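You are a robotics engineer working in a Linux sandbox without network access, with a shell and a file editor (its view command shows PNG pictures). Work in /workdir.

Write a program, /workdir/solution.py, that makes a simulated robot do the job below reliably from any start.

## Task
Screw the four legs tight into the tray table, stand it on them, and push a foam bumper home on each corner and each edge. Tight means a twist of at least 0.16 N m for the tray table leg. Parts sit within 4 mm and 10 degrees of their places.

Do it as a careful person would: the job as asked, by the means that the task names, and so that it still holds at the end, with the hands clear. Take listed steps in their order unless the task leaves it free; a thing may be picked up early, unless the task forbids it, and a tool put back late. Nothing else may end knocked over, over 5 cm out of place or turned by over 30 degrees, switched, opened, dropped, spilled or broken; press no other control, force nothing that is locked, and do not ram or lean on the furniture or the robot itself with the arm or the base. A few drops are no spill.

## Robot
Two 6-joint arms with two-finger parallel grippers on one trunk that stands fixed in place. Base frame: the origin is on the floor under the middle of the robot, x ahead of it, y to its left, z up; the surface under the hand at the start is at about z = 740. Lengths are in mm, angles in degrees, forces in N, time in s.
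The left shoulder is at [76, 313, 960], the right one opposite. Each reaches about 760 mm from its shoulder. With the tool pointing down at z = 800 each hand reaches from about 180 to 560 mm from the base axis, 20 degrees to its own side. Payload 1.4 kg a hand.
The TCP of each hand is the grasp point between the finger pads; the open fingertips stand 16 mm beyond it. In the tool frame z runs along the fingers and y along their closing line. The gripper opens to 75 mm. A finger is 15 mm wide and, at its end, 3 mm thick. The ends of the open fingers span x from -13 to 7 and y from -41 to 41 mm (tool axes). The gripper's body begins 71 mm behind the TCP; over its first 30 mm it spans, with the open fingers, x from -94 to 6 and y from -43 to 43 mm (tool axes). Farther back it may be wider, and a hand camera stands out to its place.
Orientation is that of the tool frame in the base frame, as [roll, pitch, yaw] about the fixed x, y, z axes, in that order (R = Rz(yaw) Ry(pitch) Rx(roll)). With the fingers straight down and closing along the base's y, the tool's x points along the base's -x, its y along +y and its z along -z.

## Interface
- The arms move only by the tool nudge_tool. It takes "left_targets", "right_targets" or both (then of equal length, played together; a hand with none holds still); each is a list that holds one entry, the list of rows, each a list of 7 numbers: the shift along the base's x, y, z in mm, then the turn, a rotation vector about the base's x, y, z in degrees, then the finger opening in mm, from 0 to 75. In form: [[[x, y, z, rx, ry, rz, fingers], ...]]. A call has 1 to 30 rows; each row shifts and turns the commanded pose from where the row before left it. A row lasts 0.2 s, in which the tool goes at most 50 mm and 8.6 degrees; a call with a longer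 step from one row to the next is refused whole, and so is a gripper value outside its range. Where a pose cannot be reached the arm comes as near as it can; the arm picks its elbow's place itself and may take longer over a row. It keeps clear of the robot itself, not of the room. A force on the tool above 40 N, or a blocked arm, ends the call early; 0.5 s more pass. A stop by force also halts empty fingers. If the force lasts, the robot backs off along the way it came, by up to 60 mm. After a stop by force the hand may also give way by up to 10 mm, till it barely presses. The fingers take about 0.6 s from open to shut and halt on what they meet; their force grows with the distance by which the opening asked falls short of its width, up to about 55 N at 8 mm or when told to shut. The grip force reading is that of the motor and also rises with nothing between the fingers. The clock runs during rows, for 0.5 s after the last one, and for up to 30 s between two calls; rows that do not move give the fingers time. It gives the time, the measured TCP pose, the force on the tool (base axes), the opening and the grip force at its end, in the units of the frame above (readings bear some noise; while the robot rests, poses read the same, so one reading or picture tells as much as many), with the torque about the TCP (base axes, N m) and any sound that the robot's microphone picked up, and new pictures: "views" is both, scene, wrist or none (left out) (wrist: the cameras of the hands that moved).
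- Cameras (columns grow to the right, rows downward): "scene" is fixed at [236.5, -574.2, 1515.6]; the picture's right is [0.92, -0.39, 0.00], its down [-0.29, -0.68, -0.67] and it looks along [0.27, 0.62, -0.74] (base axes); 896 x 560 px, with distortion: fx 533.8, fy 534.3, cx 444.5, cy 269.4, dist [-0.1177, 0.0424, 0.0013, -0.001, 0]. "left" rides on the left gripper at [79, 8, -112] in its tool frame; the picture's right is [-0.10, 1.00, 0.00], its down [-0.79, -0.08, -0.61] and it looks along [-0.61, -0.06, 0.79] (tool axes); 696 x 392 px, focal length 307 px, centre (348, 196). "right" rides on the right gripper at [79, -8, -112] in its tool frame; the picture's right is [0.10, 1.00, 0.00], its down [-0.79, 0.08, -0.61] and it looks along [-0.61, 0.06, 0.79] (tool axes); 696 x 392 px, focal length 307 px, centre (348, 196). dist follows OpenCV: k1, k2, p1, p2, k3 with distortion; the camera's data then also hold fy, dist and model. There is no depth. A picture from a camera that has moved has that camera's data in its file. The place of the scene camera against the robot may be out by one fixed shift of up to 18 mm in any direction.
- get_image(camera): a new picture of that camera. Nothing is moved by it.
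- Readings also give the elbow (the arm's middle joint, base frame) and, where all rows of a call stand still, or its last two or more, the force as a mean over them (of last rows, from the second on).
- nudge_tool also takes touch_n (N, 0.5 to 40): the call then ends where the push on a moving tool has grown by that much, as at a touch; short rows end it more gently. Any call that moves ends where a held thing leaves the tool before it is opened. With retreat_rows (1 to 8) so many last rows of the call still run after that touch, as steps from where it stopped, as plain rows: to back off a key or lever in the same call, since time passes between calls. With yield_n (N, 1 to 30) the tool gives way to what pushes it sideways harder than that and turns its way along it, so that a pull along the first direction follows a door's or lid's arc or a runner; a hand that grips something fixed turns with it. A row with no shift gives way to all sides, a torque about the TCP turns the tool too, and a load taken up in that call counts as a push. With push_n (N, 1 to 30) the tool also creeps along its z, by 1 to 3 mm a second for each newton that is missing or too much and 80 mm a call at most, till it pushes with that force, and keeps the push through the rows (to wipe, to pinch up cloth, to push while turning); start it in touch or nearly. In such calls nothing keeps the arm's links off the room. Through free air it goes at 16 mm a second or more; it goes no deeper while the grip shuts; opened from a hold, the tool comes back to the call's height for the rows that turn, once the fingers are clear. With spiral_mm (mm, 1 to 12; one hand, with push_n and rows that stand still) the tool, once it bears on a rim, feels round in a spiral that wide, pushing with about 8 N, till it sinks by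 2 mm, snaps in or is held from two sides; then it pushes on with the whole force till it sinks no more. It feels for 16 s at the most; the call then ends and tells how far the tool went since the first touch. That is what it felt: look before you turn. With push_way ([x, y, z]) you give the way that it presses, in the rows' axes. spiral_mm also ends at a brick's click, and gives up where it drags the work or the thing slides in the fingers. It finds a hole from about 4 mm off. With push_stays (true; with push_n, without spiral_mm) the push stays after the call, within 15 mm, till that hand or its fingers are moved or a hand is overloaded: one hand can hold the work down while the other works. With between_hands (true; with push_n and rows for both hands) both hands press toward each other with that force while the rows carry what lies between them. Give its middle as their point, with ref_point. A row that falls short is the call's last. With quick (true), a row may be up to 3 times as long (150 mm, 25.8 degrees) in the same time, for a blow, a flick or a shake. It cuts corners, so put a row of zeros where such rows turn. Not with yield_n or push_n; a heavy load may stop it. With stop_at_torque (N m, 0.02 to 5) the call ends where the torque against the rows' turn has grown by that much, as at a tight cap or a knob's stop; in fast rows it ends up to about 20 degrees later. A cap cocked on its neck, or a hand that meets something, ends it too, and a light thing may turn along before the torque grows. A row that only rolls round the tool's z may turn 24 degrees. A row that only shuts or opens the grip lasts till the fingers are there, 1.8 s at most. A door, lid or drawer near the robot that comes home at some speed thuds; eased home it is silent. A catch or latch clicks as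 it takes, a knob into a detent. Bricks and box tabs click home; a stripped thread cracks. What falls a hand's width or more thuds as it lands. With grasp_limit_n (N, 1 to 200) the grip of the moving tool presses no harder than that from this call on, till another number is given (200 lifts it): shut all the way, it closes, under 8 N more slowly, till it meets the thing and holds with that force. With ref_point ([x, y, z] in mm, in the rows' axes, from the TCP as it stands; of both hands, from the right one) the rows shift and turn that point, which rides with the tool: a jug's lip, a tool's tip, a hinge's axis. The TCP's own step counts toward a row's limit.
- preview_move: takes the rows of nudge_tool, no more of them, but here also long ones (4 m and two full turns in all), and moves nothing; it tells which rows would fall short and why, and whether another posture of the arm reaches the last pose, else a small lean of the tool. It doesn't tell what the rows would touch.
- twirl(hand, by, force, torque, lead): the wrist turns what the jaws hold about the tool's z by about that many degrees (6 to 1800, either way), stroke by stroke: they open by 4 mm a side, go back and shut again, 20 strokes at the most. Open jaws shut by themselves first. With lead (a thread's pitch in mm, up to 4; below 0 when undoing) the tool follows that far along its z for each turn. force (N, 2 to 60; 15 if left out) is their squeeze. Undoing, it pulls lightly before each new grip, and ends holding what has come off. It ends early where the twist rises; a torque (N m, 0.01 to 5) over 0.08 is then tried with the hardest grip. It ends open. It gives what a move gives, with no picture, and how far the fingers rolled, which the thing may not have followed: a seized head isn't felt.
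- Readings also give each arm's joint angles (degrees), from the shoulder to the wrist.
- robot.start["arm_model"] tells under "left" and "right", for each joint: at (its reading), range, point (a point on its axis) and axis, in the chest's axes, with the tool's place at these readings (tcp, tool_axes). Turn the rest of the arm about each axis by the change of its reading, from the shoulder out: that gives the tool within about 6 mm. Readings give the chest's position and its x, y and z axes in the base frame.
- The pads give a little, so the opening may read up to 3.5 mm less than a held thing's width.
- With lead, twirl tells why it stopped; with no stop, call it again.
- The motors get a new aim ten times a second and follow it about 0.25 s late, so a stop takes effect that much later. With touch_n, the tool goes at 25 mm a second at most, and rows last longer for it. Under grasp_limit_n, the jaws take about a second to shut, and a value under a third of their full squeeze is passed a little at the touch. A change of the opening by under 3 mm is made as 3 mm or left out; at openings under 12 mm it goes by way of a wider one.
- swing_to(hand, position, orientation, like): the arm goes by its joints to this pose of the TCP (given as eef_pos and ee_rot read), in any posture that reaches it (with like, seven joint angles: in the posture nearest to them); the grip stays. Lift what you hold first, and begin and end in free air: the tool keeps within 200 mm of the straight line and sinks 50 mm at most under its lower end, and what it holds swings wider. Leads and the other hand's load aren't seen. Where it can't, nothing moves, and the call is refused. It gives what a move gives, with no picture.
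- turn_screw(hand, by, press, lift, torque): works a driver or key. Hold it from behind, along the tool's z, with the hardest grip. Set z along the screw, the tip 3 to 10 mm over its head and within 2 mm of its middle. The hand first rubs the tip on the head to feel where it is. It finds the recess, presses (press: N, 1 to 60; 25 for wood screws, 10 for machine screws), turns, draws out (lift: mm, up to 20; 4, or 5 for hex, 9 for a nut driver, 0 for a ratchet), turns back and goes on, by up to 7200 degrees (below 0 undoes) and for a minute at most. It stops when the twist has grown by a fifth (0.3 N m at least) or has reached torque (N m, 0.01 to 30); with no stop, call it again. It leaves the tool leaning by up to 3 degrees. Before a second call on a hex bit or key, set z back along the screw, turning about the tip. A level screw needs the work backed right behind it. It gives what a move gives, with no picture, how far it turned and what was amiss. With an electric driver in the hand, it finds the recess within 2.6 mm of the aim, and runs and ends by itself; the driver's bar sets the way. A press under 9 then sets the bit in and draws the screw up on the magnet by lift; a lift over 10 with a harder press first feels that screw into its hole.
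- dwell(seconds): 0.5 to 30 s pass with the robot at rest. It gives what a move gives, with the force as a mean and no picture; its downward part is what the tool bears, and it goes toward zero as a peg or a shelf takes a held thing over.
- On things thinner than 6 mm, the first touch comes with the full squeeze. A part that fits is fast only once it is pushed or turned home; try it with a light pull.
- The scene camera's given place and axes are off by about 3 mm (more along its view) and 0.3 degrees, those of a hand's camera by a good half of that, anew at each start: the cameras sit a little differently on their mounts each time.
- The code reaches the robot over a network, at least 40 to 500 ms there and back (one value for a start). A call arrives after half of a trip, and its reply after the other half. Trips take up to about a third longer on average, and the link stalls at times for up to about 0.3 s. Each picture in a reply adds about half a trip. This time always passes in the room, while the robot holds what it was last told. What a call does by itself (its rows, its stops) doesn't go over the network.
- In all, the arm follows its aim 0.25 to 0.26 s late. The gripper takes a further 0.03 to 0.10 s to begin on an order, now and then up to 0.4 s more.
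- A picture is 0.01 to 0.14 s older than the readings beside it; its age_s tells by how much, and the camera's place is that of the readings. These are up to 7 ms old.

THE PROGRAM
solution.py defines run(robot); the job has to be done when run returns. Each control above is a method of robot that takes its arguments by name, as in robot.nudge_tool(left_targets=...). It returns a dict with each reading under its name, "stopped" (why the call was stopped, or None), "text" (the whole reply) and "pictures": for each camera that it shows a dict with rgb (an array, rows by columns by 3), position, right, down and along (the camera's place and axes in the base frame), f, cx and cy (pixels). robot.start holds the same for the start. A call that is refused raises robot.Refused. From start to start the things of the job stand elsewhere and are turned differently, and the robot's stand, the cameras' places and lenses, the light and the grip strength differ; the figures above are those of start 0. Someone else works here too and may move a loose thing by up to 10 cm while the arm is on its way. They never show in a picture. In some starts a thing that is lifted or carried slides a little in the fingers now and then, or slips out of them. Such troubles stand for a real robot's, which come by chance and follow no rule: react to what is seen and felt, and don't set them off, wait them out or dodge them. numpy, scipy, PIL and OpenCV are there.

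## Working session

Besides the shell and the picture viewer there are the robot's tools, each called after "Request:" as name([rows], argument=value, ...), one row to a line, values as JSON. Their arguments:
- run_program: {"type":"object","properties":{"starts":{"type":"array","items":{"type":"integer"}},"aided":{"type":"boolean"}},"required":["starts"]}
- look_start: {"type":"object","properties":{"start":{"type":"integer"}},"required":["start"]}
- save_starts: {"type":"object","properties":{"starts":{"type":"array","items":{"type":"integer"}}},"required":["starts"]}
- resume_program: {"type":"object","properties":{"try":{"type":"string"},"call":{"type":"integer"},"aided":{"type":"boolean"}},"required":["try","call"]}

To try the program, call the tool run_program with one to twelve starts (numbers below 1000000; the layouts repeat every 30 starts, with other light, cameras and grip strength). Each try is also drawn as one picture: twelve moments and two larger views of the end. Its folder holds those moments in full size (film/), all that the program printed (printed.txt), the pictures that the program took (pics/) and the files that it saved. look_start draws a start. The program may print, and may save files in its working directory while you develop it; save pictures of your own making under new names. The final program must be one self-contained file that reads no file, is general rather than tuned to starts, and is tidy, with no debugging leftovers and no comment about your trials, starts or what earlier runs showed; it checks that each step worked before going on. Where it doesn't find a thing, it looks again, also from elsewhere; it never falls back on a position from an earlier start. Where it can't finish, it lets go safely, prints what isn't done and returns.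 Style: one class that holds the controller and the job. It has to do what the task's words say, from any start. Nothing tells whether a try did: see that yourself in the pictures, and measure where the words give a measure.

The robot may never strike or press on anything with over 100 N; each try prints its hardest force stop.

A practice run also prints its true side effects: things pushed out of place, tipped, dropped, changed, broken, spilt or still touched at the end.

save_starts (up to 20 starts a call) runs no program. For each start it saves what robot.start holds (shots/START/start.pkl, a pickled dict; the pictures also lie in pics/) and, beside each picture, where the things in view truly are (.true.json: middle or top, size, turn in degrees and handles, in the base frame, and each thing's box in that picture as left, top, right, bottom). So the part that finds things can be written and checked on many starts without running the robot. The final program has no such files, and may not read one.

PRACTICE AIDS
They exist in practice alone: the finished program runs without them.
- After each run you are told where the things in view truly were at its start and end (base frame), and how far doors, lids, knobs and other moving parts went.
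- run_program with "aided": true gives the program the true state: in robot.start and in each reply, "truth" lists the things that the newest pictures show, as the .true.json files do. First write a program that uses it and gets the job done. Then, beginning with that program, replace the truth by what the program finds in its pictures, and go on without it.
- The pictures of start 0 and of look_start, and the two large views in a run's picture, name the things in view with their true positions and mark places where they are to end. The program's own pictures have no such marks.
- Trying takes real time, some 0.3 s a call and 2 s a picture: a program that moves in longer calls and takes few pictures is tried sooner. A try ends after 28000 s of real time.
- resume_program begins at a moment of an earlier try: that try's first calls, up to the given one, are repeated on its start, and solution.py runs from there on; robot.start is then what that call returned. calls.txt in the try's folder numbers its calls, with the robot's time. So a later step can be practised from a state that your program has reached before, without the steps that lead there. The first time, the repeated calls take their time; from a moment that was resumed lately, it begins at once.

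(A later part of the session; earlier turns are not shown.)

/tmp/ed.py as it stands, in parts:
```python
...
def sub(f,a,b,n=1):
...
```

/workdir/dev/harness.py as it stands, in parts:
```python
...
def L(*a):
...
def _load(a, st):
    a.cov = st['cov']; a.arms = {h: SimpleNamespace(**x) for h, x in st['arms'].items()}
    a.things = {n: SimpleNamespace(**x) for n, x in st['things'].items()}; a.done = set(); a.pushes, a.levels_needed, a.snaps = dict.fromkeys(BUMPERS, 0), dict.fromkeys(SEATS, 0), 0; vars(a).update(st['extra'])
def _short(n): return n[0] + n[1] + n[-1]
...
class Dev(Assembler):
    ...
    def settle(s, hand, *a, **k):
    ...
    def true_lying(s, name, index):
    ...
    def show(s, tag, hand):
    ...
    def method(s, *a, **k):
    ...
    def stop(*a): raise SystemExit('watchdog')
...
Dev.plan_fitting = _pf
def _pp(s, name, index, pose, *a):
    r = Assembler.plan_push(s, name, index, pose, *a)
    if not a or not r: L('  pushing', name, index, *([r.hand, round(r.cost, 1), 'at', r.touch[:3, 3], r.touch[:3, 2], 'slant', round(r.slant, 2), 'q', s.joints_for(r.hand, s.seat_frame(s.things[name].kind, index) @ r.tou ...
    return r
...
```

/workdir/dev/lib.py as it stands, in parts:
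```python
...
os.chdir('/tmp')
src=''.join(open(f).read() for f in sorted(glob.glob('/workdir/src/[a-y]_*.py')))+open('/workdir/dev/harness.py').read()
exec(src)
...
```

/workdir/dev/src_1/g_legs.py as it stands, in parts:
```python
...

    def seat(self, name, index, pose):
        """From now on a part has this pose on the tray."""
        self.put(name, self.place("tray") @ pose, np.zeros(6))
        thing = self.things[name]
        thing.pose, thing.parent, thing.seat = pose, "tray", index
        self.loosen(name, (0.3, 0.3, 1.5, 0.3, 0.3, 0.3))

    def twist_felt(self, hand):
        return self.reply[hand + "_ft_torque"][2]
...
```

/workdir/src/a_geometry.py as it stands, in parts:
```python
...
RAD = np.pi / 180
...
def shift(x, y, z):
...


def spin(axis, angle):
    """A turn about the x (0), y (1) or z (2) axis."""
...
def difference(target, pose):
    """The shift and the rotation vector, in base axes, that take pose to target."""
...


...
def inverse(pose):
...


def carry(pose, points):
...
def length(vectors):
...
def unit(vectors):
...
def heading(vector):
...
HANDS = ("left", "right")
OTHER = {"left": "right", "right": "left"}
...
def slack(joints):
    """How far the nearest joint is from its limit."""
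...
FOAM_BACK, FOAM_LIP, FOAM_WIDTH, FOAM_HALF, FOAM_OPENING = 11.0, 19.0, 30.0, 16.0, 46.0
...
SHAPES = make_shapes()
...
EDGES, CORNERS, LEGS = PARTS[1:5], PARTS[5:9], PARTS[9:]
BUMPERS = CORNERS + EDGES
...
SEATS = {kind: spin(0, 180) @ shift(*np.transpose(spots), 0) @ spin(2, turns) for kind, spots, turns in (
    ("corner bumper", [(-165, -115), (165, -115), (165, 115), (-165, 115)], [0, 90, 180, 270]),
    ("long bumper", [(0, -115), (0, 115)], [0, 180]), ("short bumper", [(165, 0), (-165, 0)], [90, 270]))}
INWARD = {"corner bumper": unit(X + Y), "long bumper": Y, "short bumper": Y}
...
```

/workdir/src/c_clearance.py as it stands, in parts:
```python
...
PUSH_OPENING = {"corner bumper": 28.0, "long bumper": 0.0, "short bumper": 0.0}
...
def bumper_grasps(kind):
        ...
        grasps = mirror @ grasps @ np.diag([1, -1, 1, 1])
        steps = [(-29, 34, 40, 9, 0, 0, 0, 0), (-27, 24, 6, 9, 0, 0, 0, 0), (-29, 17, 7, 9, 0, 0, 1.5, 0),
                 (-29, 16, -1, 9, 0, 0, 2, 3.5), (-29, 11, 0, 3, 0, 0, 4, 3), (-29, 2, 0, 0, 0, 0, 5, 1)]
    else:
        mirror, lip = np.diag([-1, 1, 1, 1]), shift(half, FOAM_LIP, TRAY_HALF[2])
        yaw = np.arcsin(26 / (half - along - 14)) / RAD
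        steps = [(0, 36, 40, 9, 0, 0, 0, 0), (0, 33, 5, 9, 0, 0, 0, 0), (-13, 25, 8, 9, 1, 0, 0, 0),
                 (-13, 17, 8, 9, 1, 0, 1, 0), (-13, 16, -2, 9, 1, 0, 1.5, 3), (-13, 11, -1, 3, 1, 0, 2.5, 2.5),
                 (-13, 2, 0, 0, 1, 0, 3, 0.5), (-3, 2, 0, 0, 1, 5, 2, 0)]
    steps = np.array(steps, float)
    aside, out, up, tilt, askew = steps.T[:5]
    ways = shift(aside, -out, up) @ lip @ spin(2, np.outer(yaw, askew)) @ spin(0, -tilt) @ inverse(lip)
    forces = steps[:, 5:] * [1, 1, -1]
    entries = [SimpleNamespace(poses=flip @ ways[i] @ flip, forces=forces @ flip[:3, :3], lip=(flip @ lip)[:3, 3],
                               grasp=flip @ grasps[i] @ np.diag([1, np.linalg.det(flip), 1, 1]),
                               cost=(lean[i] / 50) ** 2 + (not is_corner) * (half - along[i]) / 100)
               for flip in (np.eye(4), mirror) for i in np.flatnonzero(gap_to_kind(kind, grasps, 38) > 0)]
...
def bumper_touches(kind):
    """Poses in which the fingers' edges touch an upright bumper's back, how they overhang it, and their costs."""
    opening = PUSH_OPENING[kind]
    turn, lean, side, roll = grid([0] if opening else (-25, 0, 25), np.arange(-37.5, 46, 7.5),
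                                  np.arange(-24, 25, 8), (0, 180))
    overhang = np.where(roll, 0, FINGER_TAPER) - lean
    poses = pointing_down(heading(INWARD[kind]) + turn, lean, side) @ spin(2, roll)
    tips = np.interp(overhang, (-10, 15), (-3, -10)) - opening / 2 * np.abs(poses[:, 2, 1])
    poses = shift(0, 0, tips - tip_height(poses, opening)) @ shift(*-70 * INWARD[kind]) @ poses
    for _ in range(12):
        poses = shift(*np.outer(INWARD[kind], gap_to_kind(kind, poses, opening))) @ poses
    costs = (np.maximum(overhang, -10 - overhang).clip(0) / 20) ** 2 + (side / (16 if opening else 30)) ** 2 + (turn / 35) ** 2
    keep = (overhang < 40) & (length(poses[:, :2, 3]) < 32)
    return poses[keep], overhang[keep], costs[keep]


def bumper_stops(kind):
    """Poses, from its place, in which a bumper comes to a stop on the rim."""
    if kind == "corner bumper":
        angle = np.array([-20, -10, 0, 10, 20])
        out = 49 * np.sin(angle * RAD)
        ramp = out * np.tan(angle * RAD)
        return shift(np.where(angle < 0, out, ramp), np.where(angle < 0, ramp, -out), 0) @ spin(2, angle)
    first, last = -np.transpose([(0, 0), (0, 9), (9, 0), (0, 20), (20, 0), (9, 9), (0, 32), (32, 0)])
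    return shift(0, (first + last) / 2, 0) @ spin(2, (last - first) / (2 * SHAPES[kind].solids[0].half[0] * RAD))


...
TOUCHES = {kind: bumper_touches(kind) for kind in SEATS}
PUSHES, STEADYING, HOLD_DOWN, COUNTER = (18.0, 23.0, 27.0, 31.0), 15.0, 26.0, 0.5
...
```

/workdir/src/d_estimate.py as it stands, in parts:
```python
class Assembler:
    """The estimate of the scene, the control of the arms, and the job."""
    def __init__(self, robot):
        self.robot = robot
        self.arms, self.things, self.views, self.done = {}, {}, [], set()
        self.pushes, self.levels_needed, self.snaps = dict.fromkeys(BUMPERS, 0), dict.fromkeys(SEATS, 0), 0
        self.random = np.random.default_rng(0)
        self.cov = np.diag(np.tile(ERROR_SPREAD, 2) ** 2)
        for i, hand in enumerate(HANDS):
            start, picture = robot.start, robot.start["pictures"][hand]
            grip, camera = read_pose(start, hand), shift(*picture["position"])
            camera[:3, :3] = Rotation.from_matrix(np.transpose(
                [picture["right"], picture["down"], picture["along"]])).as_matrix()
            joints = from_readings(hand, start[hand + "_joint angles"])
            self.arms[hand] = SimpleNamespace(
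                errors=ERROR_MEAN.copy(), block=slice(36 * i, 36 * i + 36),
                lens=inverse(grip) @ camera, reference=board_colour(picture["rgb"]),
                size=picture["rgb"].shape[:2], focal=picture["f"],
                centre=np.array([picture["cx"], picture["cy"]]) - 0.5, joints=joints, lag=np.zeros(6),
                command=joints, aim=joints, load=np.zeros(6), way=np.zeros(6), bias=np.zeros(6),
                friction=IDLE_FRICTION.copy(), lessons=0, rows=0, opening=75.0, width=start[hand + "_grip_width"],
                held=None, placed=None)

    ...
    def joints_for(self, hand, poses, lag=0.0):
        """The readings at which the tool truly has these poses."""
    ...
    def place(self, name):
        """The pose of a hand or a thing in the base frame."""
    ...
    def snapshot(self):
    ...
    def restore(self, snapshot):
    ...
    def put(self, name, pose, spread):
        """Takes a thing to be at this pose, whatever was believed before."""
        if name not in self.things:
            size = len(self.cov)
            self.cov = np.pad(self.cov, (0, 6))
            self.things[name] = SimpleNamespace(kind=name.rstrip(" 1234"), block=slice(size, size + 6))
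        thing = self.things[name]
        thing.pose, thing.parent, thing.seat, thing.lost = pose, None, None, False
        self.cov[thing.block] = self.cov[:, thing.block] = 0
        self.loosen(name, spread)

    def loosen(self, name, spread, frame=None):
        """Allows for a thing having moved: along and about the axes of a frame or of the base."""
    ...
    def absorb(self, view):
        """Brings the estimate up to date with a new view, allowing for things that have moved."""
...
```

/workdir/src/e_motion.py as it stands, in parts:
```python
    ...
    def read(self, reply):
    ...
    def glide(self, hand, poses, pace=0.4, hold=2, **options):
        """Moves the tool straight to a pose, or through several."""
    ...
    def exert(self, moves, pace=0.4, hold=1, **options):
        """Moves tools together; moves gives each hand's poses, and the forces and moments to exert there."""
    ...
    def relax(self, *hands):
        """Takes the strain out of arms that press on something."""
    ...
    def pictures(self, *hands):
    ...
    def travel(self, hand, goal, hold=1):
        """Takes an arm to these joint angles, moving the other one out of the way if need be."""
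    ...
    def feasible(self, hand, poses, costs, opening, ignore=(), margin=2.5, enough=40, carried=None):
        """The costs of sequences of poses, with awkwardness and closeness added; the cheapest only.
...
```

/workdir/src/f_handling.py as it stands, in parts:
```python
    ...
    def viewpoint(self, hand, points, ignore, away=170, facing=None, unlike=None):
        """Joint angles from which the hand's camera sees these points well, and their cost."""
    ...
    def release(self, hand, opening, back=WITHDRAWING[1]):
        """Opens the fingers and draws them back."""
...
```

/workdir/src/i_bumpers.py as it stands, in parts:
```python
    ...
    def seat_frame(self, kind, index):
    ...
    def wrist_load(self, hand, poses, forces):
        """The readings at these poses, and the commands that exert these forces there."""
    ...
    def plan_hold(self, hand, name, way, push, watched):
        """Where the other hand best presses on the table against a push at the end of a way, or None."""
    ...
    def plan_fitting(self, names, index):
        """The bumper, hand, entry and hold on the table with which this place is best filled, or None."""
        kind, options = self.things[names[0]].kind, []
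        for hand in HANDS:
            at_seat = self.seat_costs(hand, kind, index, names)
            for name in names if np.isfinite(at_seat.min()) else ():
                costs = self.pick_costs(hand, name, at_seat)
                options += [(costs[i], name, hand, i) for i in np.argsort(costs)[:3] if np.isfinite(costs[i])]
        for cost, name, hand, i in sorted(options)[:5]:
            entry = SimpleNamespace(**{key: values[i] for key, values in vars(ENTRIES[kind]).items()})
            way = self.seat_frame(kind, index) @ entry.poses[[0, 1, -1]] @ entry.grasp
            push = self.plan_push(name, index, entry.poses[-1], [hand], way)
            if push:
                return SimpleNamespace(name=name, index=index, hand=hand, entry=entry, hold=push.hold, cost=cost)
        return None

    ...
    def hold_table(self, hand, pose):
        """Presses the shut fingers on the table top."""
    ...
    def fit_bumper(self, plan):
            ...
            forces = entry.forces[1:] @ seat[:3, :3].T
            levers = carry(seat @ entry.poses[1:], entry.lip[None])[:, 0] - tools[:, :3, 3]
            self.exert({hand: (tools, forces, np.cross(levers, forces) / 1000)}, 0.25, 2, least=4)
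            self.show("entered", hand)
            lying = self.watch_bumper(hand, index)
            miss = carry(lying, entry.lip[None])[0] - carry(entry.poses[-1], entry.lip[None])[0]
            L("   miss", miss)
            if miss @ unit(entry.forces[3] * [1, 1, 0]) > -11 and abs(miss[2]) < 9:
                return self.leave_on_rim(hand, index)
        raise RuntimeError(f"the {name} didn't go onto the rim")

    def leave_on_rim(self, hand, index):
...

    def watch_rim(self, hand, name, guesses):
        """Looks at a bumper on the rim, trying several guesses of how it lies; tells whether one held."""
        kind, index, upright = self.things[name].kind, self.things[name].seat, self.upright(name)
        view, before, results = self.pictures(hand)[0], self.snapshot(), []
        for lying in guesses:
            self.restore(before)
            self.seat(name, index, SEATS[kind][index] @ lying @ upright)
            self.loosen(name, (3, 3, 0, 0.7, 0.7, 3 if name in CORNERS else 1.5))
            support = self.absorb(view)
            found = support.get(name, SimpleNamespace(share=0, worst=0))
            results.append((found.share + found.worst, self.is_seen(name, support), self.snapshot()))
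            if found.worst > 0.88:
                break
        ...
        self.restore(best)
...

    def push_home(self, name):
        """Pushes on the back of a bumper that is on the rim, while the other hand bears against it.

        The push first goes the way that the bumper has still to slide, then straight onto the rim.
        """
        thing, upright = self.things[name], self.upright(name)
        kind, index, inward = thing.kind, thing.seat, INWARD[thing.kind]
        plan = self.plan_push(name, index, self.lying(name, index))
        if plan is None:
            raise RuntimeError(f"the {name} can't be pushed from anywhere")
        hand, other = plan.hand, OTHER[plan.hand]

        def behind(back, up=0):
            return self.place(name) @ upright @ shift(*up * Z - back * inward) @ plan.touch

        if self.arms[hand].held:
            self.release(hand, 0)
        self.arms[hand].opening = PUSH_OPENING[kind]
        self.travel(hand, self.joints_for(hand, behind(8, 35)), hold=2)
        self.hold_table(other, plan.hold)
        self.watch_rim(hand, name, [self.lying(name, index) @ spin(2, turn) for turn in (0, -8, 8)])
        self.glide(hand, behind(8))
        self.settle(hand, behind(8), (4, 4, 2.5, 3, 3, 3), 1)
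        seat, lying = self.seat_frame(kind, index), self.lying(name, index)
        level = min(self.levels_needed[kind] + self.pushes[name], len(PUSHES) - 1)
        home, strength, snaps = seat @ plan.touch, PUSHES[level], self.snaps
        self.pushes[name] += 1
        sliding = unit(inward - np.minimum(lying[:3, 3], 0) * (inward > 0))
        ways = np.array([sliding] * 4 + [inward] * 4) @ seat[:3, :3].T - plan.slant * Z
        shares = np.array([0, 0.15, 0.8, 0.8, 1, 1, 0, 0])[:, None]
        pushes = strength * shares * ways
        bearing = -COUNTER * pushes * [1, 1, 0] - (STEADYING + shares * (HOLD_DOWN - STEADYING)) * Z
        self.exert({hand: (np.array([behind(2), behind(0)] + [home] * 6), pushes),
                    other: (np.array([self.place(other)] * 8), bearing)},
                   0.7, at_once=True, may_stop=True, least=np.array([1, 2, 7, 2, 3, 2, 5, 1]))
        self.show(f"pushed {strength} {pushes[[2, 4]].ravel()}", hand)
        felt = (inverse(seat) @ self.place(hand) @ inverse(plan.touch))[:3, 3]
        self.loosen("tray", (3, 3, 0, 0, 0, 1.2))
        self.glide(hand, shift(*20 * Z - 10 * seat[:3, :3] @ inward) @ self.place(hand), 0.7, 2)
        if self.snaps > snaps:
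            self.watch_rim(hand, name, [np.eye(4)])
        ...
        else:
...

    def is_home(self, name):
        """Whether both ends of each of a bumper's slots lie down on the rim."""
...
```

View /workdir/pics/o.png

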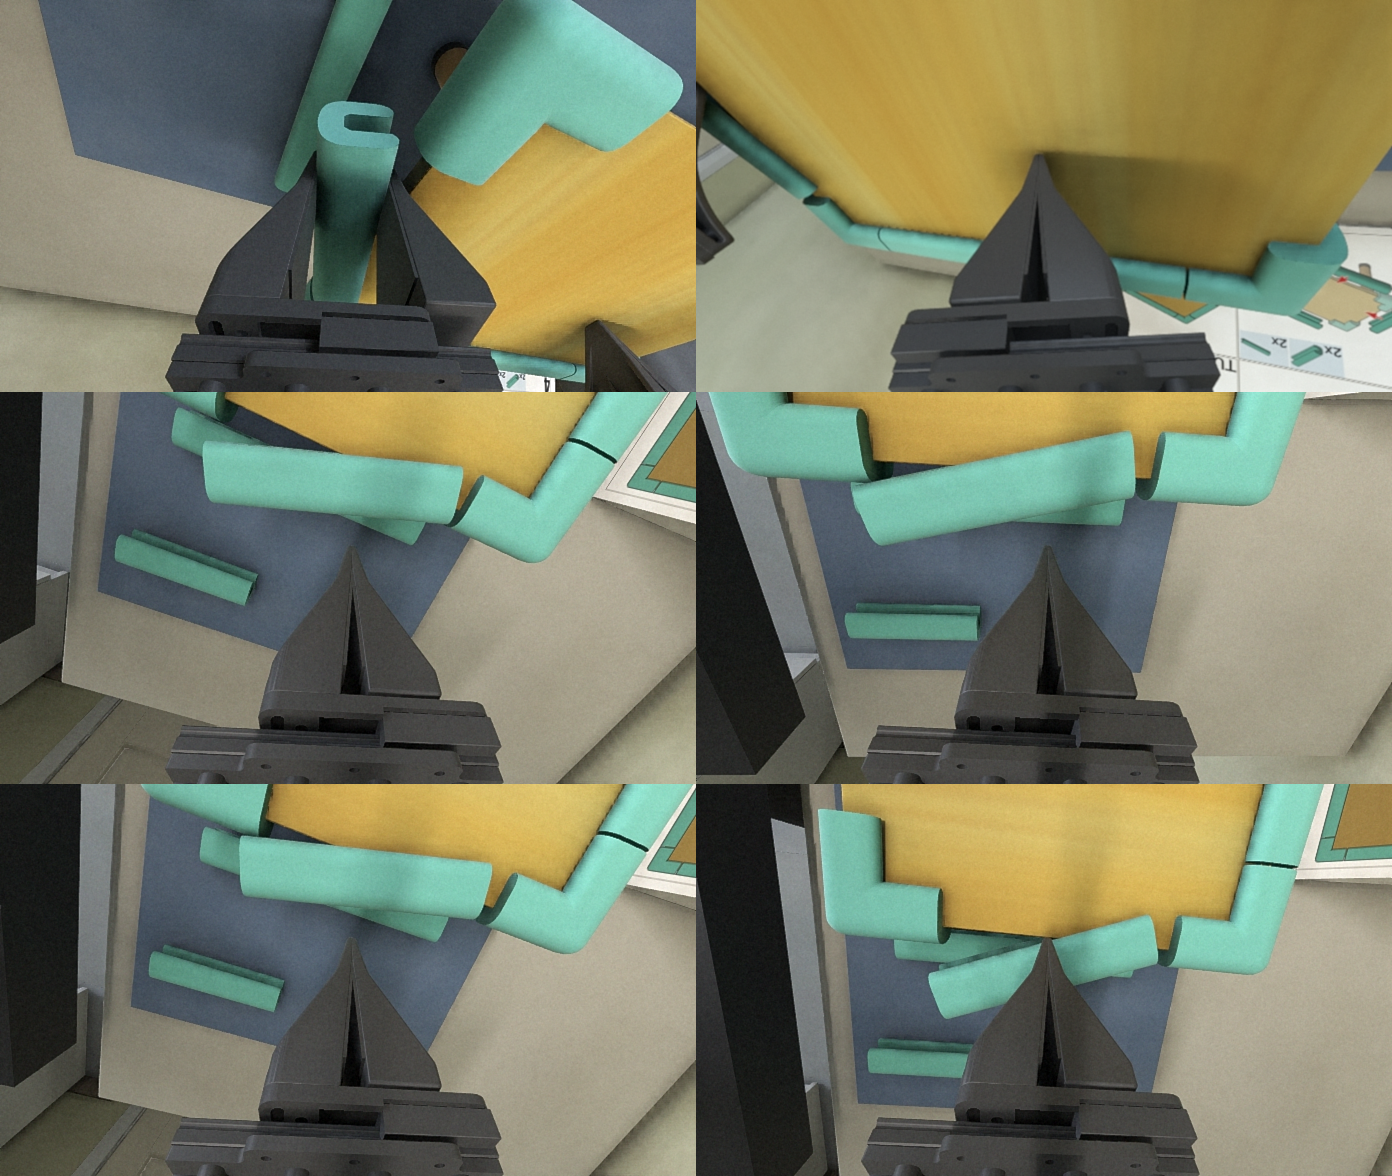

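```bash
cd /workdir; python3 - <<'E'
exec(open('/workdir/dev/ed.py').read())
sub('src/c_clearance.py',"np.interp(overhang, (-10, 15), (-3, -10))","np.interp(overhang, (-35, -15), (-5, -10))")
sub('src/c_clearance.py',"(-3, 2, 0, 0, 1, 5, 2, 0)]","(-3, 3, 0, 0, 1, 7, 1.5, 0)]")
sub('src/c_clearance.py','''def bumper_stops(kind):''','''def push_line(kind, lying, endwise):
    """How to push a bumper that lies like this from its place: on which face, which ways, and to where.

    An edge bumper that lies askew is pushed where its lips meet the rim, and toward the end that is
    on already, so that the other end clears its corner bumper.  If that didn't, it is pushed endwise.
    """
    inward, half, tip = INWARD[kind], SHAPES[kind].solids[0].half[0], np.sign(lying[1, 0])
    line = SimpleNamespace(face=np.eye(4), inward=inward, goal=np.eye(4), share=1,
                           sliding=unit(inward - np.minimum(lying[:3, 3], 0) * (inward > 0)))
    if kind != "corner bumper" and abs(lying[1, 0]) > 0.04:
        if endwise:
            return SimpleNamespace(face=shift(tip * (FOAM_BACK - half), -4, 0) @ spin(2, -90 * tip), inward=tip * X,
                                   goal=lying @ shift(5 * tip, 0, 0), share=0.65, sliding=tip * lying[:3, 0])
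        line.face = shift(np.clip((-15 - lying[1, 3]) / lying[1, 0], -half / 3, half / 3), 0, 0)
        line.goal, line.sliding = shift(3 * tip, 0, 0), inward + 0.3 * tip * X
    return line


def bumper_stops(kind):''')
method('src/i_bumpers.py','plan_push','''
    def plan_push(self, name, index, lying, endwise=False, hands=HANDS, earlier=np.zeros((0, 4, 4))):
        """The hand, its pose on a bumper that lies like this from its place, and the hold; or None."""
        kind, options = self.things[name].kind, []
        seat, line = self.seat_frame(kind, index), push_line(kind, lying, endwise)
        touches, overhangs, costs = TOUCHES[kind]
        touches, slants = line.face @ touches, np.tan(np.maximum(overhangs - 12, 0) * RAD)
        pushes = line.share * PUSHES[1] * ((seat @ line.goal)[:3, :3] @ line.inward - np.outer(slants, Z))
        ways = seat @ np.array([lying @ shift(*up * Z - 8 * line.inward) for up in (35, 0)] + [line.goal]) @ touches[:, None]
        for hand in hands:
            joints, commands = self.wrist_load(hand, ways[:, -1], pushes)
            totals = costs + (length(commands - joints) / 25) ** 2 + np.maximum(-slack(commands), 0) / 2
            totals = self.feasible(hand, ways, np.where(slack(commands) > -8, totals, np.inf),
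                                   PUSH_OPENING[kind], [name]) + 2 * bool(self.arms[hand].held)
            options += [(totals[i], hand, i) for i in np.argsort(totals)[:4] if np.isfinite(totals[i])]
        samples = SHAPES[kind].samples[::20, 0]
        on_rim = samples[np.argsort(-carry(lying, samples) @ INWARD[kind] - 0.3 * length(samples))[:12]]
        for cost, hand, i in sorted(options):
            hold = self.plan_hold(hand, name, np.concatenate([earlier, ways[i]]), pushes[i], carry(seat @ lying, on_rim))
            if hold is not None:
                return SimpleNamespace(hand=hand, touch=touches[i], slant=slants[i], hold=hold, cost=cost, line=line)
        return None
''')
sub('src/i_bumpers.py',"self.plan_push(name, index, entry.poses[-1], [hand], way)","self.plan_push(name, index, entry.poses[-1], hands=[hand], earlier=way)")
method('src/i_bumpers.py','watch_rim','''
    def lay_on_rim(self, name, index, lying):
        """Takes a bumper to lie level on the rim, shifted and turned like this from its place."""
        self.seat(name, index, SEATS[self.things[name].kind][index] @ shift(*lying[:2, 3], 0)
                  @ spin(2, heading(lying[:3, 0])) @ self.upright(name), (3, 3, 0.3, 0.7, 0.7, 3 if name in CORNERS else 1.5))

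    def watch_rim(self, hand, name, guesses):
        """Looks at a bumper on the rim, trying several guesses of how it lies; tells whether one held."""
        index, view, before, results = self.things[name].seat, self.pictures(hand)[0], self.snapshot(), []
        for lying in guesses:
            self.restore(before)
            self.lay_on_rim(name, index, lying)
            support = self.absorb(view)
            found = support.get(name, SimpleNamespace(share=0, worst=0))
            results.append((found.share + found.worst, self.is_seen(name, support), self.snapshot()))
            if found.share > 0.88 and found.worst > 0.7:
                break
        _, is_seen, best = max(results, key=lambda result: result[0])
        self.restore(best)
        L("   rim", [round(float(r[0]), 1) for r in results], difference(self.lying(name, index), np.eye(4)), self.true_lying(name, index))
        return is_seen
''')
method('src/i_bumpers.py','leave_on_rim','')
sub('src/i_bumpers.py','''                return self.leave_on_rim(hand, index)
''','''                self.lay_on_rim(name, index, lying)
                self.relax(hand)
                return self.release(hand, 36)
''')
method('src/i_bumpers.py','push_home','''
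    def push_home(self, name):
        """Pushes on a bumper that is on the rim, while the other hand bears against it, till it snaps home.

        The push first goes the way that the bumper has still to slide, then straight onto the rim.
        """
        thing, upright, endwise = self.things[name], self.upright(name), self.pushes[name] % 2 == 1
        kind, index = thing.kind, thing.seat
        self.pushes[name] += 1
        plan = self.plan_push(name, index, self.lying(name, index), endwise)
        if plan is None:
            raise RuntimeError(f"the {name} can't be pushed from anywhere")
        hand, other, line = plan.hand, OTHER[plan.hand], plan.line

        def behind(back, up=0):
            return self.place(name) @ upright @ shift(*up * Z - back * line.inward) @ plan.touch

        if self.arms[hand].held:
            self.release(hand, 0)
        self.arms[hand].opening = PUSH_OPENING[kind]
        self.travel(hand, self.joints_for(hand, behind(8, 35)), hold=2)
        self.hold_table(other, plan.hold)
        self.check_rim(hand, name, [self.lying(name, index) @ spin(2, turn) for turn in (0, -6, 6)])
        self.glide(hand, behind(8))
        self.settle(hand, behind(8), (4, 4, 2.5, 3, 3, 3), 1)
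        seat, lying, snaps = self.seat_frame(kind, index), self.lying(name, index), self.snaps
        sliding = push_line(kind, lying, endwise).sliding if name in CORNERS else line.sliding
        ways = np.array([sliding] * 4 + [line.goal[:3, :3] @ line.inward] * 4) @ seat[:3, :3].T - plan.slant * Z
        shares = line.share * np.array([0, 0.15, 0.8, 0.8, 1, 1, 0, 0])[:, None]
        pushes = PUSHES[min(self.firmness[name], len(PUSHES) - 1)] * shares * ways
        bearing = -COUNTER * pushes * [1, 1, 0] - (STEADYING + shares * (HOLD_DOWN - STEADYING)) * Z
        self.exert({hand: (np.array([behind(2), behind(0)] + [seat @ line.goal @ plan.touch] * 6), pushes),
                    other: (np.array([self.place(other)] * 8), bearing)},
                   0.7, at_once=True, may_stop=True, least=np.array([1, 2, 7, 2, 3, 2, 5, 1]))
        self.show(f"pushed {pushes[[2, 4]].ravel()}", hand)
        felt = (inverse(seat) @ self.place(hand) @ inverse(plan.touch))[:3, 3]
        self.loosen("tray", (3, 3, 0, 0, 0, 1.2))
        self.glide(hand, shift(*25 * Z - 10 * ways[-1] * [1, 1, 0]) @ self.place(hand), 0.7, 2)
        guesses = sorted([*bumper_stops(kind), lying], key=lambda stop: length((stop[:3, 3] - felt) * (INWARD[kind] > 0)))
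        self.check_rim(hand, name, [line.goal] * (self.snaps > snaps or line.share < 1) + guesses)
        if self.is_home(name) and self.snaps == snaps:
            self.firmness[name] += 1
        if self.snaps > snaps:
            self.firmness.update({like: min(self.firmness[name], 2) for like in BUMPERS if self.things[like].kind == kind})
        if self.snaps > snaps or self.firmness[name] > len(PUSHES):
            self.done.add(name)
            self.release(other, 0)

    def check_rim(self, hand, name, guesses):
        """As watch_rim, but a bumper that isn't seen there gets a second look, and is else taken to be lost."""
        if not self.watch_rim(hand, name, guesses):
            points = carry(self.place(name), SHAPES[self.things[name].kind].probes[:14])
            self.travel(hand, self.viewpoint(hand, points, [name, "tray"])[0], hold=2)
            if not self.watch_rim(hand, name, [*guesses, *bumper_stops(self.things[name].kind)]):
                self.put(name, self.place(name), np.ones(6))
                self.things[name].lost = True
            raise RuntimeError(f"the {name} doesn't lie on the rim as expected")
''')
sub('src/g_legs.py','''    def seat(self, name, index, pose):''','''    def seat(self, name, index, pose, spread=(0.3, 0.3, 1.5, 0.3, 0.3, 0.3)):''')
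sub('src/g_legs.py','''        self.loosen(name, (0.3, 0.3, 1.5, 0.3, 0.3, 0.3))

    def twist_felt''','''        self.loosen(name, spread)

    def twist_felt''')
sub('src/d_estimate.py',"self.pushes, self.levels_needed, self.snaps = dict.fromkeys(BUMPERS, 0), dict.fromkeys(SEATS, 0), 0","self.pushes, self.firmness, self.snaps = dict.fromkeys(BUMPERS, 0), dict.fromkeys(BUMPERS, 0), 0")
sub('dev/harness.py',"a.pushes, a.levels_needed, a.snaps = dict.fromkeys(BUMPERS, 0), dict.fromkeys(SEATS, 0), 0","a.pushes, a.firmness, a.snaps = dict.fromkeys(BUMPERS, 0), dict.fromkeys(BUMPERS, 0), 0")
sub('dev/harness.py','''def _pp(s, name, index, pose, *a):
    r = Assembler.plan_push(s, name, index, pose, *a)
    if not a or not r:''','''def _pp(s, name, index, pose, *a, **k):
    r = Assembler.plan_push(s, name, index, pose, *a, **k)
    if not k or not r:''')
E
cat src/g_legs.py
```

```text
    # -------------------------------------------------------------------------------------- legs

    def leg_grasps(self, name):
        """Grasps across a leg from all sides but below, in its frame, with their costs."""
        turns = spin(2, self.random.uniform(0, 360, 8000)) @ spin(1, self.random.uniform(0, 360, 8000))
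        poses = self.place(name) @ turns
        turns = turns[(poses[:, 2, 2] < -0.3) & (np.abs(poses[:, 2, 1]) < 0.7)].repeat(8, 0)
        along = self.random.uniform(-52, 52, len(turns))
        grasps = shift(0, 0, along) @ turns
        depth = self.off_the_ground(name, grasps, GRASP_OPENING)
        behind = (LEG_HALF + along * np.sign(turns[:, 2, 2])) * np.abs(turns[:, 2, 2]) - depth
        costs = depth / 8 + 4 * (self.place(name) @ turns)[:, 2, 1] ** 2 + (along / 52) ** 4
        keep = (depth < 12) & (behind < 50)
        return (grasps @ shift(0, 0, -depth))[keep], costs[keep]

    def top_grasp(self, hand, name):
        """The best grasp from above on the foot of a standing leg, or None."""
        grasps = shift(0, 0, LEG_HALF - TOP_GRIP) @ pointing_down(np.arange(0, 360, 7.5))
        costs = self.feasible(hand, (self.place(name) @ grasps)[:, None] @ WITHDRAWING, 0, LEG_OPENING, [name])
        return grasps[np.argmin(costs)] if np.isfinite(costs.min()) else None

    def stand_up(self, name, hand):
        """Stands a leg on its bored end near this hand, or lays it so that this can be done next."""
        grasps, costs = self.leg_grasps(name)
        turns = spin(2, np.arange(0, 360, 15))
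        spots = self.resting_places(name, shift(0, 0, [LEG_HALF]), 28)
        distance = length((spots[:, :3, 3] - BASE[hand])[:, :2])
        spots, distance = (part[(distance > 260) & (distance < 480)] for part in (spots, distance))
        plan = self.plan_move(name, HANDS, grasps, costs + 3 * grasps[:, 2, 2] + 3, GRASP_OPENING,
                              (spots[:, None] @ turns).reshape(-1, 4, 4),
                              np.repeat(np.maximum(distance - 430, 0) / 30, len(turns)))
        if plan is None or plan.cost > 9:
            lying = self.resting_places(name, turns @ shift(0, 0, 15) @ spin(1, 90.9), 14)
            outward = (lying[:, :3, 3] - BASE["left"]) * [1, 1, 0]
            wishes = 3 * (1 + (unit(outward) * lying[:, :3, 2]).sum(1)) + np.abs(length(outward) - 430) / 60
            rolled = (lying[:, None] @ turns).reshape(-1, 4, 4)
            plan = self.plan_move(name, HANDS, grasps, costs, GRASP_OPENING, rolled,
                                  wishes.repeat(len(turns))) or plan
        if plan is None:
            return False
        self.pick_up(plan.hand, name, plan.grasp, GRASP_OPENING, 30)
        self.set_down(plan.hand, plan.target, GRASP_OPENING)
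        return True

    def stud(self, index):
        return carry(self.place("tray"), STUDS)[index]

    def over_stud(self, hand, index, height, rolls):
        """Tool poses that point down at a stud from this height, at these rolls about it."""
        stud = self.stud(index)
        return shift(*stud + height * Z) @ pointing_down(heading(stud - BASE[hand]) + rolls)

    def bore(self, name, index):
        """Where the bored end of a leg is, as seen from the foot of a stud."""
        return (self.place(name) @ shift(0, 0, -LEG_HALF))[:3, 3] - self.stud(index)

    def set_on_stud(self, hand, name, index):
        """Takes a standing leg by its foot and taps it down on a stud till it slips over."""
        def lowered_to(height):
            poses = self.holding(hand, shift(*self.stud(index)) @ shift(0, 0, LEG_HALF + np.asarray(height)))
            turn = heading(self.stud(index) - BASE[hand]) + 70 - heading(-poses[..., :3, 0])
            return shift(*self.stud(index)) @ spin(2, turn) @ shift(*-self.stud(index)) @ poses

        self.pick_up(hand, name, self.top_grasp(hand, name), LEG_OPENING, 29)
        self.travel(hand, self.joints_for(hand, lowered_to(34)), hold=2)
        rings = [(0, 4), (1.4, 6), (2.7, 10)]
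        for rings in (rings[:2], rings):
            self.check_hold(hand)
            correction, way = np.zeros(3), lowered_to([36, 36, 27, 18, 8.5])
            for spot in (radius * spin(2, 360 * i / count)[:3, 0] for radius, count in rings for i in range(count)):
                path = self.joints_for(hand, shift(*spot + correction) @ way)
                path[:, 4:], path[:2, 0] = self.arms[hand].aim[4:], path[:2, 0] + [-1.2, -0.6]
                self.drive({hand: path}, 0.22, 1, {hand: 0})
                miss = self.bore(name, index)
                if miss[2] < 12.5:
                    self.glide(hand, shift(0, 0, 1 - miss[2]) @ self.place(hand), 0.2, 1)
                    if self.bore(name, index)[2] < 10:
                        self.seat(name, index, shift(*STUDS[index] + (LEG_HALF + 5) * Z))
                        self.things[name].turned = 0
                        return
                correction[:2] += 0.8 * np.clip(spot - miss, -6, 6)[:2]
            self.glide(hand, lowered_to(28), 0.3)
        raise RuntimeError(f"the {name} didn't find its stud")

    def seat(self, name, index, pose, spread=(0.3, 0.3, 1.5, 0.3, 0.3, 0.3)):
        """From now on a part has this pose on the tray."""
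        self.put(name, self.place("tray") @ pose, np.zeros(6))
        thing = self.things[name]
        thing.pose, thing.parent, thing.seat = pose, "tray", index
        self.loosen(name, spread)

    def twist_felt(self, hand):
        return self.reply[hand + "_ft_torque"][2]

    def screw_in(self, hand, name):
        """Turns a leg down its stud, the last of it in small steps, till it bears well over the twist asked."""
        leg = self.things[name]

        def turning(first, last, height=-1.5):
            return self.over_stud(hand, leg.seat, 2 * LEG_HALF - TOP_GRIP + 2 + height,
                                  np.linspace(first, last, int(abs(last - first) / 8) + 2)[1:])

        rolls = np.arange(110, -111, -5.0)
        rolls = rolls[slack(self.joints_for(hand, self.over_stud(hand, leg.seat, 110, rolls))) > 2]
        if len(rolls) < 18:
            raise RuntimeError(f"the {name} is out of reach")
        self.park(OTHER[hand])
        roll = wrapped(heading(-self.place(hand)[:3, 0]) - heading(self.stud(leg.seat) - BASE[hand]))
        self.clasp(hand, name, 29, 28)
        twist = 0
        for step in range(90):
            if roll - rolls[-1] < 12:
                self.glide(hand, turning(roll, rolls[0], 1), 2.2, 1, fingers=(LEG_OPENING, 0))
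                roll = rolls[0]
                if abs(self.arms[hand].width - 28) > 4:
                    self.things[name].lost = leg.turned < 300
                    raise RuntimeError(f"the {hand} hand lost the {name}")
            turn = min(max(THREAD - 35 - leg.turned, 5 if twist > 0.12 else 11), roll - rolls[-1])
            leg = self.things[name]
            leg.turned, roll = leg.turned + turn, roll - turn
            self.exert({hand: (turning(roll + turn, roll), np.zeros(3))}, 2 if turn > 12 else 0.7)
            twist = self.twist_felt(hand)
            if twist > 0.33 and turn < 12:
                self.seat(name, leg.seat, shift(*STUDS[leg.seat] + (LEG_HALF + 0.3) * Z))
                self.done.add(name)
                break
            if twist > 0.2 and turn >= 12:
                leg.turned = max(leg.turned, THREAD)
        self.release(hand, LEG_OPENING)
        self.loosen("tray", (3, 3, 0, 0, 0, 1.5))

    def reachable_studs(self, motion=np.eye(4)):
        """For each stud its nearer hand, and how far beyond that hand's reach it lies."""
        studs = carry(motion @ self.place("tray"), STUDS)
        distances = np.array([length((studs - BASE[hand])[..., :2]) for hand in HANDS])
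        return distances.argmin(0), np.maximum(distances.min(0) - 462, 0)

    def next_leg_step(self):
        """Does whatever brings the legs nearer to being tight on their studs."""
        nearer, beyond = self.reachable_studs()
        for name in LEGS:
            index = self.things[name].seat
            if index is not None and name not in self.done:
                hand = HANDS[nearer[index]]
                self.reach(hand, name, self.top_grasp(hand, name), LEG_OPENING)
                return self.screw_in(hand, name)
        taken = [self.things[name].seat for name in LEGS]
        loose = [name for name in LEGS if self.things[name].seat is None]
        studs = sorted((index for index in range(4) if index not in taken and beyond[index] == 0),
                       key=lambda index: (-nearer[index], -self.stud(index)[0]))
        if not studs:
            return self.shift_tray()
        for index in studs:
            hand = HANDS[nearer[index]]
            for name in loose:
                if self.place(name)[2, 2] > 0.97 and self.top_grasp(hand, name) is not None:
                    self.set_on_stud(hand, name, index)
                    return self.screw_in(hand, name)
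        slab = placed_spheres(self.place("tray"), SHAPES["tray"].spheres)
        loose.sort(key=lambda name: self.place(name)[0, 3] / 3 + between(self.spheres_of([name]), slab))
        for name in loose:
            self.confirm(name)
            if self.stand_up(name, HANDS[nearer[studs[0]]]):
                return None
        raise RuntimeError("no loose leg is within reach")

    # ------------------------------------------------------------------------ moving the whole tray

    def table_parts(self):
        return ["tray"] + self.riders("tray")

    def plan_both_hands(self, parts, ways, costs, motions, opening):
        """The best ways, one for each hand, on which the hands hold two parts of the table and keep apart."""
        options = []
        for hand, name in zip(HANDS, parts):
            others = [part for part in self.table_parts() if part != name or name == "tray"]
            totals = self.feasible(hand, ways[hand], costs[hand], opening, [name], 3, carried=(others, motions))
            best = np.argsort(totals)[:min(24, np.isfinite(totals).sum())]
            if not len(best):
                return None
            spheres = self.spheres_at(hand, self.joints_for(hand, ways[hand][best]), opening)
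            options.append((best, totals[best], spheres[..., 2 * len(FINGER_SPHERES):, :]))
        (left, left_costs, left_spheres), (right, right_costs, right_spheres) = options
        gaps = between(left_spheres[:, None], right_spheres[None]).min(-1)
        totals = np.where(gaps > 12, left_costs[:, None] + right_costs + 40 / np.maximum(gaps, 1), np.inf)
        i, j = np.unravel_index(np.argmin(totals), totals.shape)
        if not np.isfinite(totals[i, j]):
            return None
        return SimpleNamespace(parts=parts, motions=motions, opening=opening, cost=totals[i, j],
                               ways={"left": ways["left"][left[i]], "right": ways["right"][right[j]]})

    def take_table(self, plan, width, squeeze):
        """Each hand grips its part; the first two poses of its way lead in to the grasp."""
        grasps = {hand: inverse(self.place(name)) @ plan.ways[hand][1] for hand, name in zip(HANDS, plan.parts)}
        for hand, name in zip(HANDS, plan.parts):
            self.reach(hand, name, grasps[hand], plan.opening, inverse(plan.ways[hand][1]) @ plan.ways[hand][0])
            self.clasp(hand, name, width, squeeze)

    def shift_tray(self):
        """Slides the tray by two of its legs to where the free studs are in reach and it lies across."""
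        tray, board = self.place("tray"), self.place("board")
        taken = [self.things[name].seat for name in LEGS]
        skew = wrapped(90 - heading(tray[:3, 0]), 180)
        turns = np.r_[skew * np.array([0, 0.33, 0.67, 1]), skew - 180 * np.sign(skew)]
        x, y, turn = grid(np.arange(max(board[0, 3] - 130, 330), 440, 15), board[1, 3] + np.arange(-120, 121, 15), turns)
        share = np.linspace(0, 1, 7)
        motions = (shift(np.outer(x - tray[0, 3], share), np.outer(y - tray[1, 3], share), 0) @ shift(*tray[:3, 3])
                   @ spin(2, np.outer(turn, share)) @ shift(*-tray[:3, 3]))
        free = [index for index in range(4) if index not in taken]
        beyond = self.reachable_studs(shift(8, 0, 0) @ motions[:, -1])[1][:, free]
        rim = np.concatenate([block(np.linspace(-153, 153, 14), (-103, 103), [6]),
                              block((-153, 153), np.linspace(-103, 103, 10), [6])])
        rim = placed_spheres(motions[:, 1:] @ tray, np.c_[rim, np.full(len(rim), 12)])
        gaps = self.gap_from([name for name in self.things if name not in self.table_parts()], rim).min(-1)
        costs = ((beyond > 0).sum(1) * 3 + beyond.sum(1) / 20 + np.abs(wrapped(turn - skew, 180)) / 8
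                 + np.maximum(12 - gaps, 0) / 4 + length(np.c_[x - tray[0, 3], y - tray[1, 3]]) / 100)
        mounted = [name for name in LEGS if name in self.done]
        pairs = sorted(((a, b) for a in mounted for b in mounted if a != b),
                       key=lambda pair: self.place(pair[1])[1, 3] - self.place(pair[0])[1, 3])[:3]
        order = np.argsort(costs)
        for goal in np.r_[order[:4], order[4:200:10]]:
            steps = np.concatenate([motions[goal, :1], motions[goal], motions[goal, -1:]])
            for legs in pairs:
                ways, leanings = {}, {}
                for hand, name in zip(HANDS, legs):
                    yaw, lean = grid(np.arange(0, 360, 15), np.arange(-30, 51, 10))
                    grasps = self.place(name) @ shift(0, 0, LEG_HALF - TOP_GRIP) @ pointing_down(yaw, lean)
                    ways[hand], leanings[hand] = steps @ grasps[:, None], np.abs(lean) / 25
                    ways[hand][:, [0, -1]] = ways[hand][:, [0, -1]] @ WITHDRAWING[1]
                plan = self.plan_both_hands(legs, ways, leanings, steps, LEG_OPENING)
                if plan:
                    return self.drag(plan)
        raise RuntimeError("the tray can't be slid into reach")

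    def drag(self, plan):
        """Slides the tray along by two legs, pulling as hard as its friction asks."""
        self.take_table(plan, 29, 10)
        motions = plan.motions[1:-1]
        tray, starts = self.place("tray"), np.array([self.place(hand)[:3, 3] for hand in HANDS])
        corners = carry(motions @ tray, block((-120, 120), (-85, 85), [0]))
        rubbing = unit(np.diff(corners, axis=0)) * TRAY_FRICTION / 4
        grips = carry(motions[1:], starts)
        span, middle = grips[:, 0] - grips[:, 1], grips.mean(1, keepdims=True)
        couple = np.cross(np.cross(corners[1:] - middle, rubbing).sum(1) * Z, span) / length(span)[:, None] ** 2
        self.exert({hand: (motions[1:] @ self.place(hand), rubbing.sum(1) / 2 + SIDE[hand] * couple)
                    for hand in HANDS}, 0.3, 2)
        self.relax(*HANDS)
        ends = np.array([self.place(hand)[:3, 3] for hand in HANDS])
        turn = spin(2, heading(ends[0] - ends[1]) - heading(starts[0] - starts[1]))
        self.things["tray"].pose = shift(*ends.mean(0)[:2], 0) @ turn @ shift(*-starts.mean(0)[:2], 0) @ tray
        self.loosen("tray", (5, 5, 0, 0, 0, 2.5))
        for hand in HANDS:
            self.release(hand, LEG_OPENING + 10)
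        self.confirm("tray")
```

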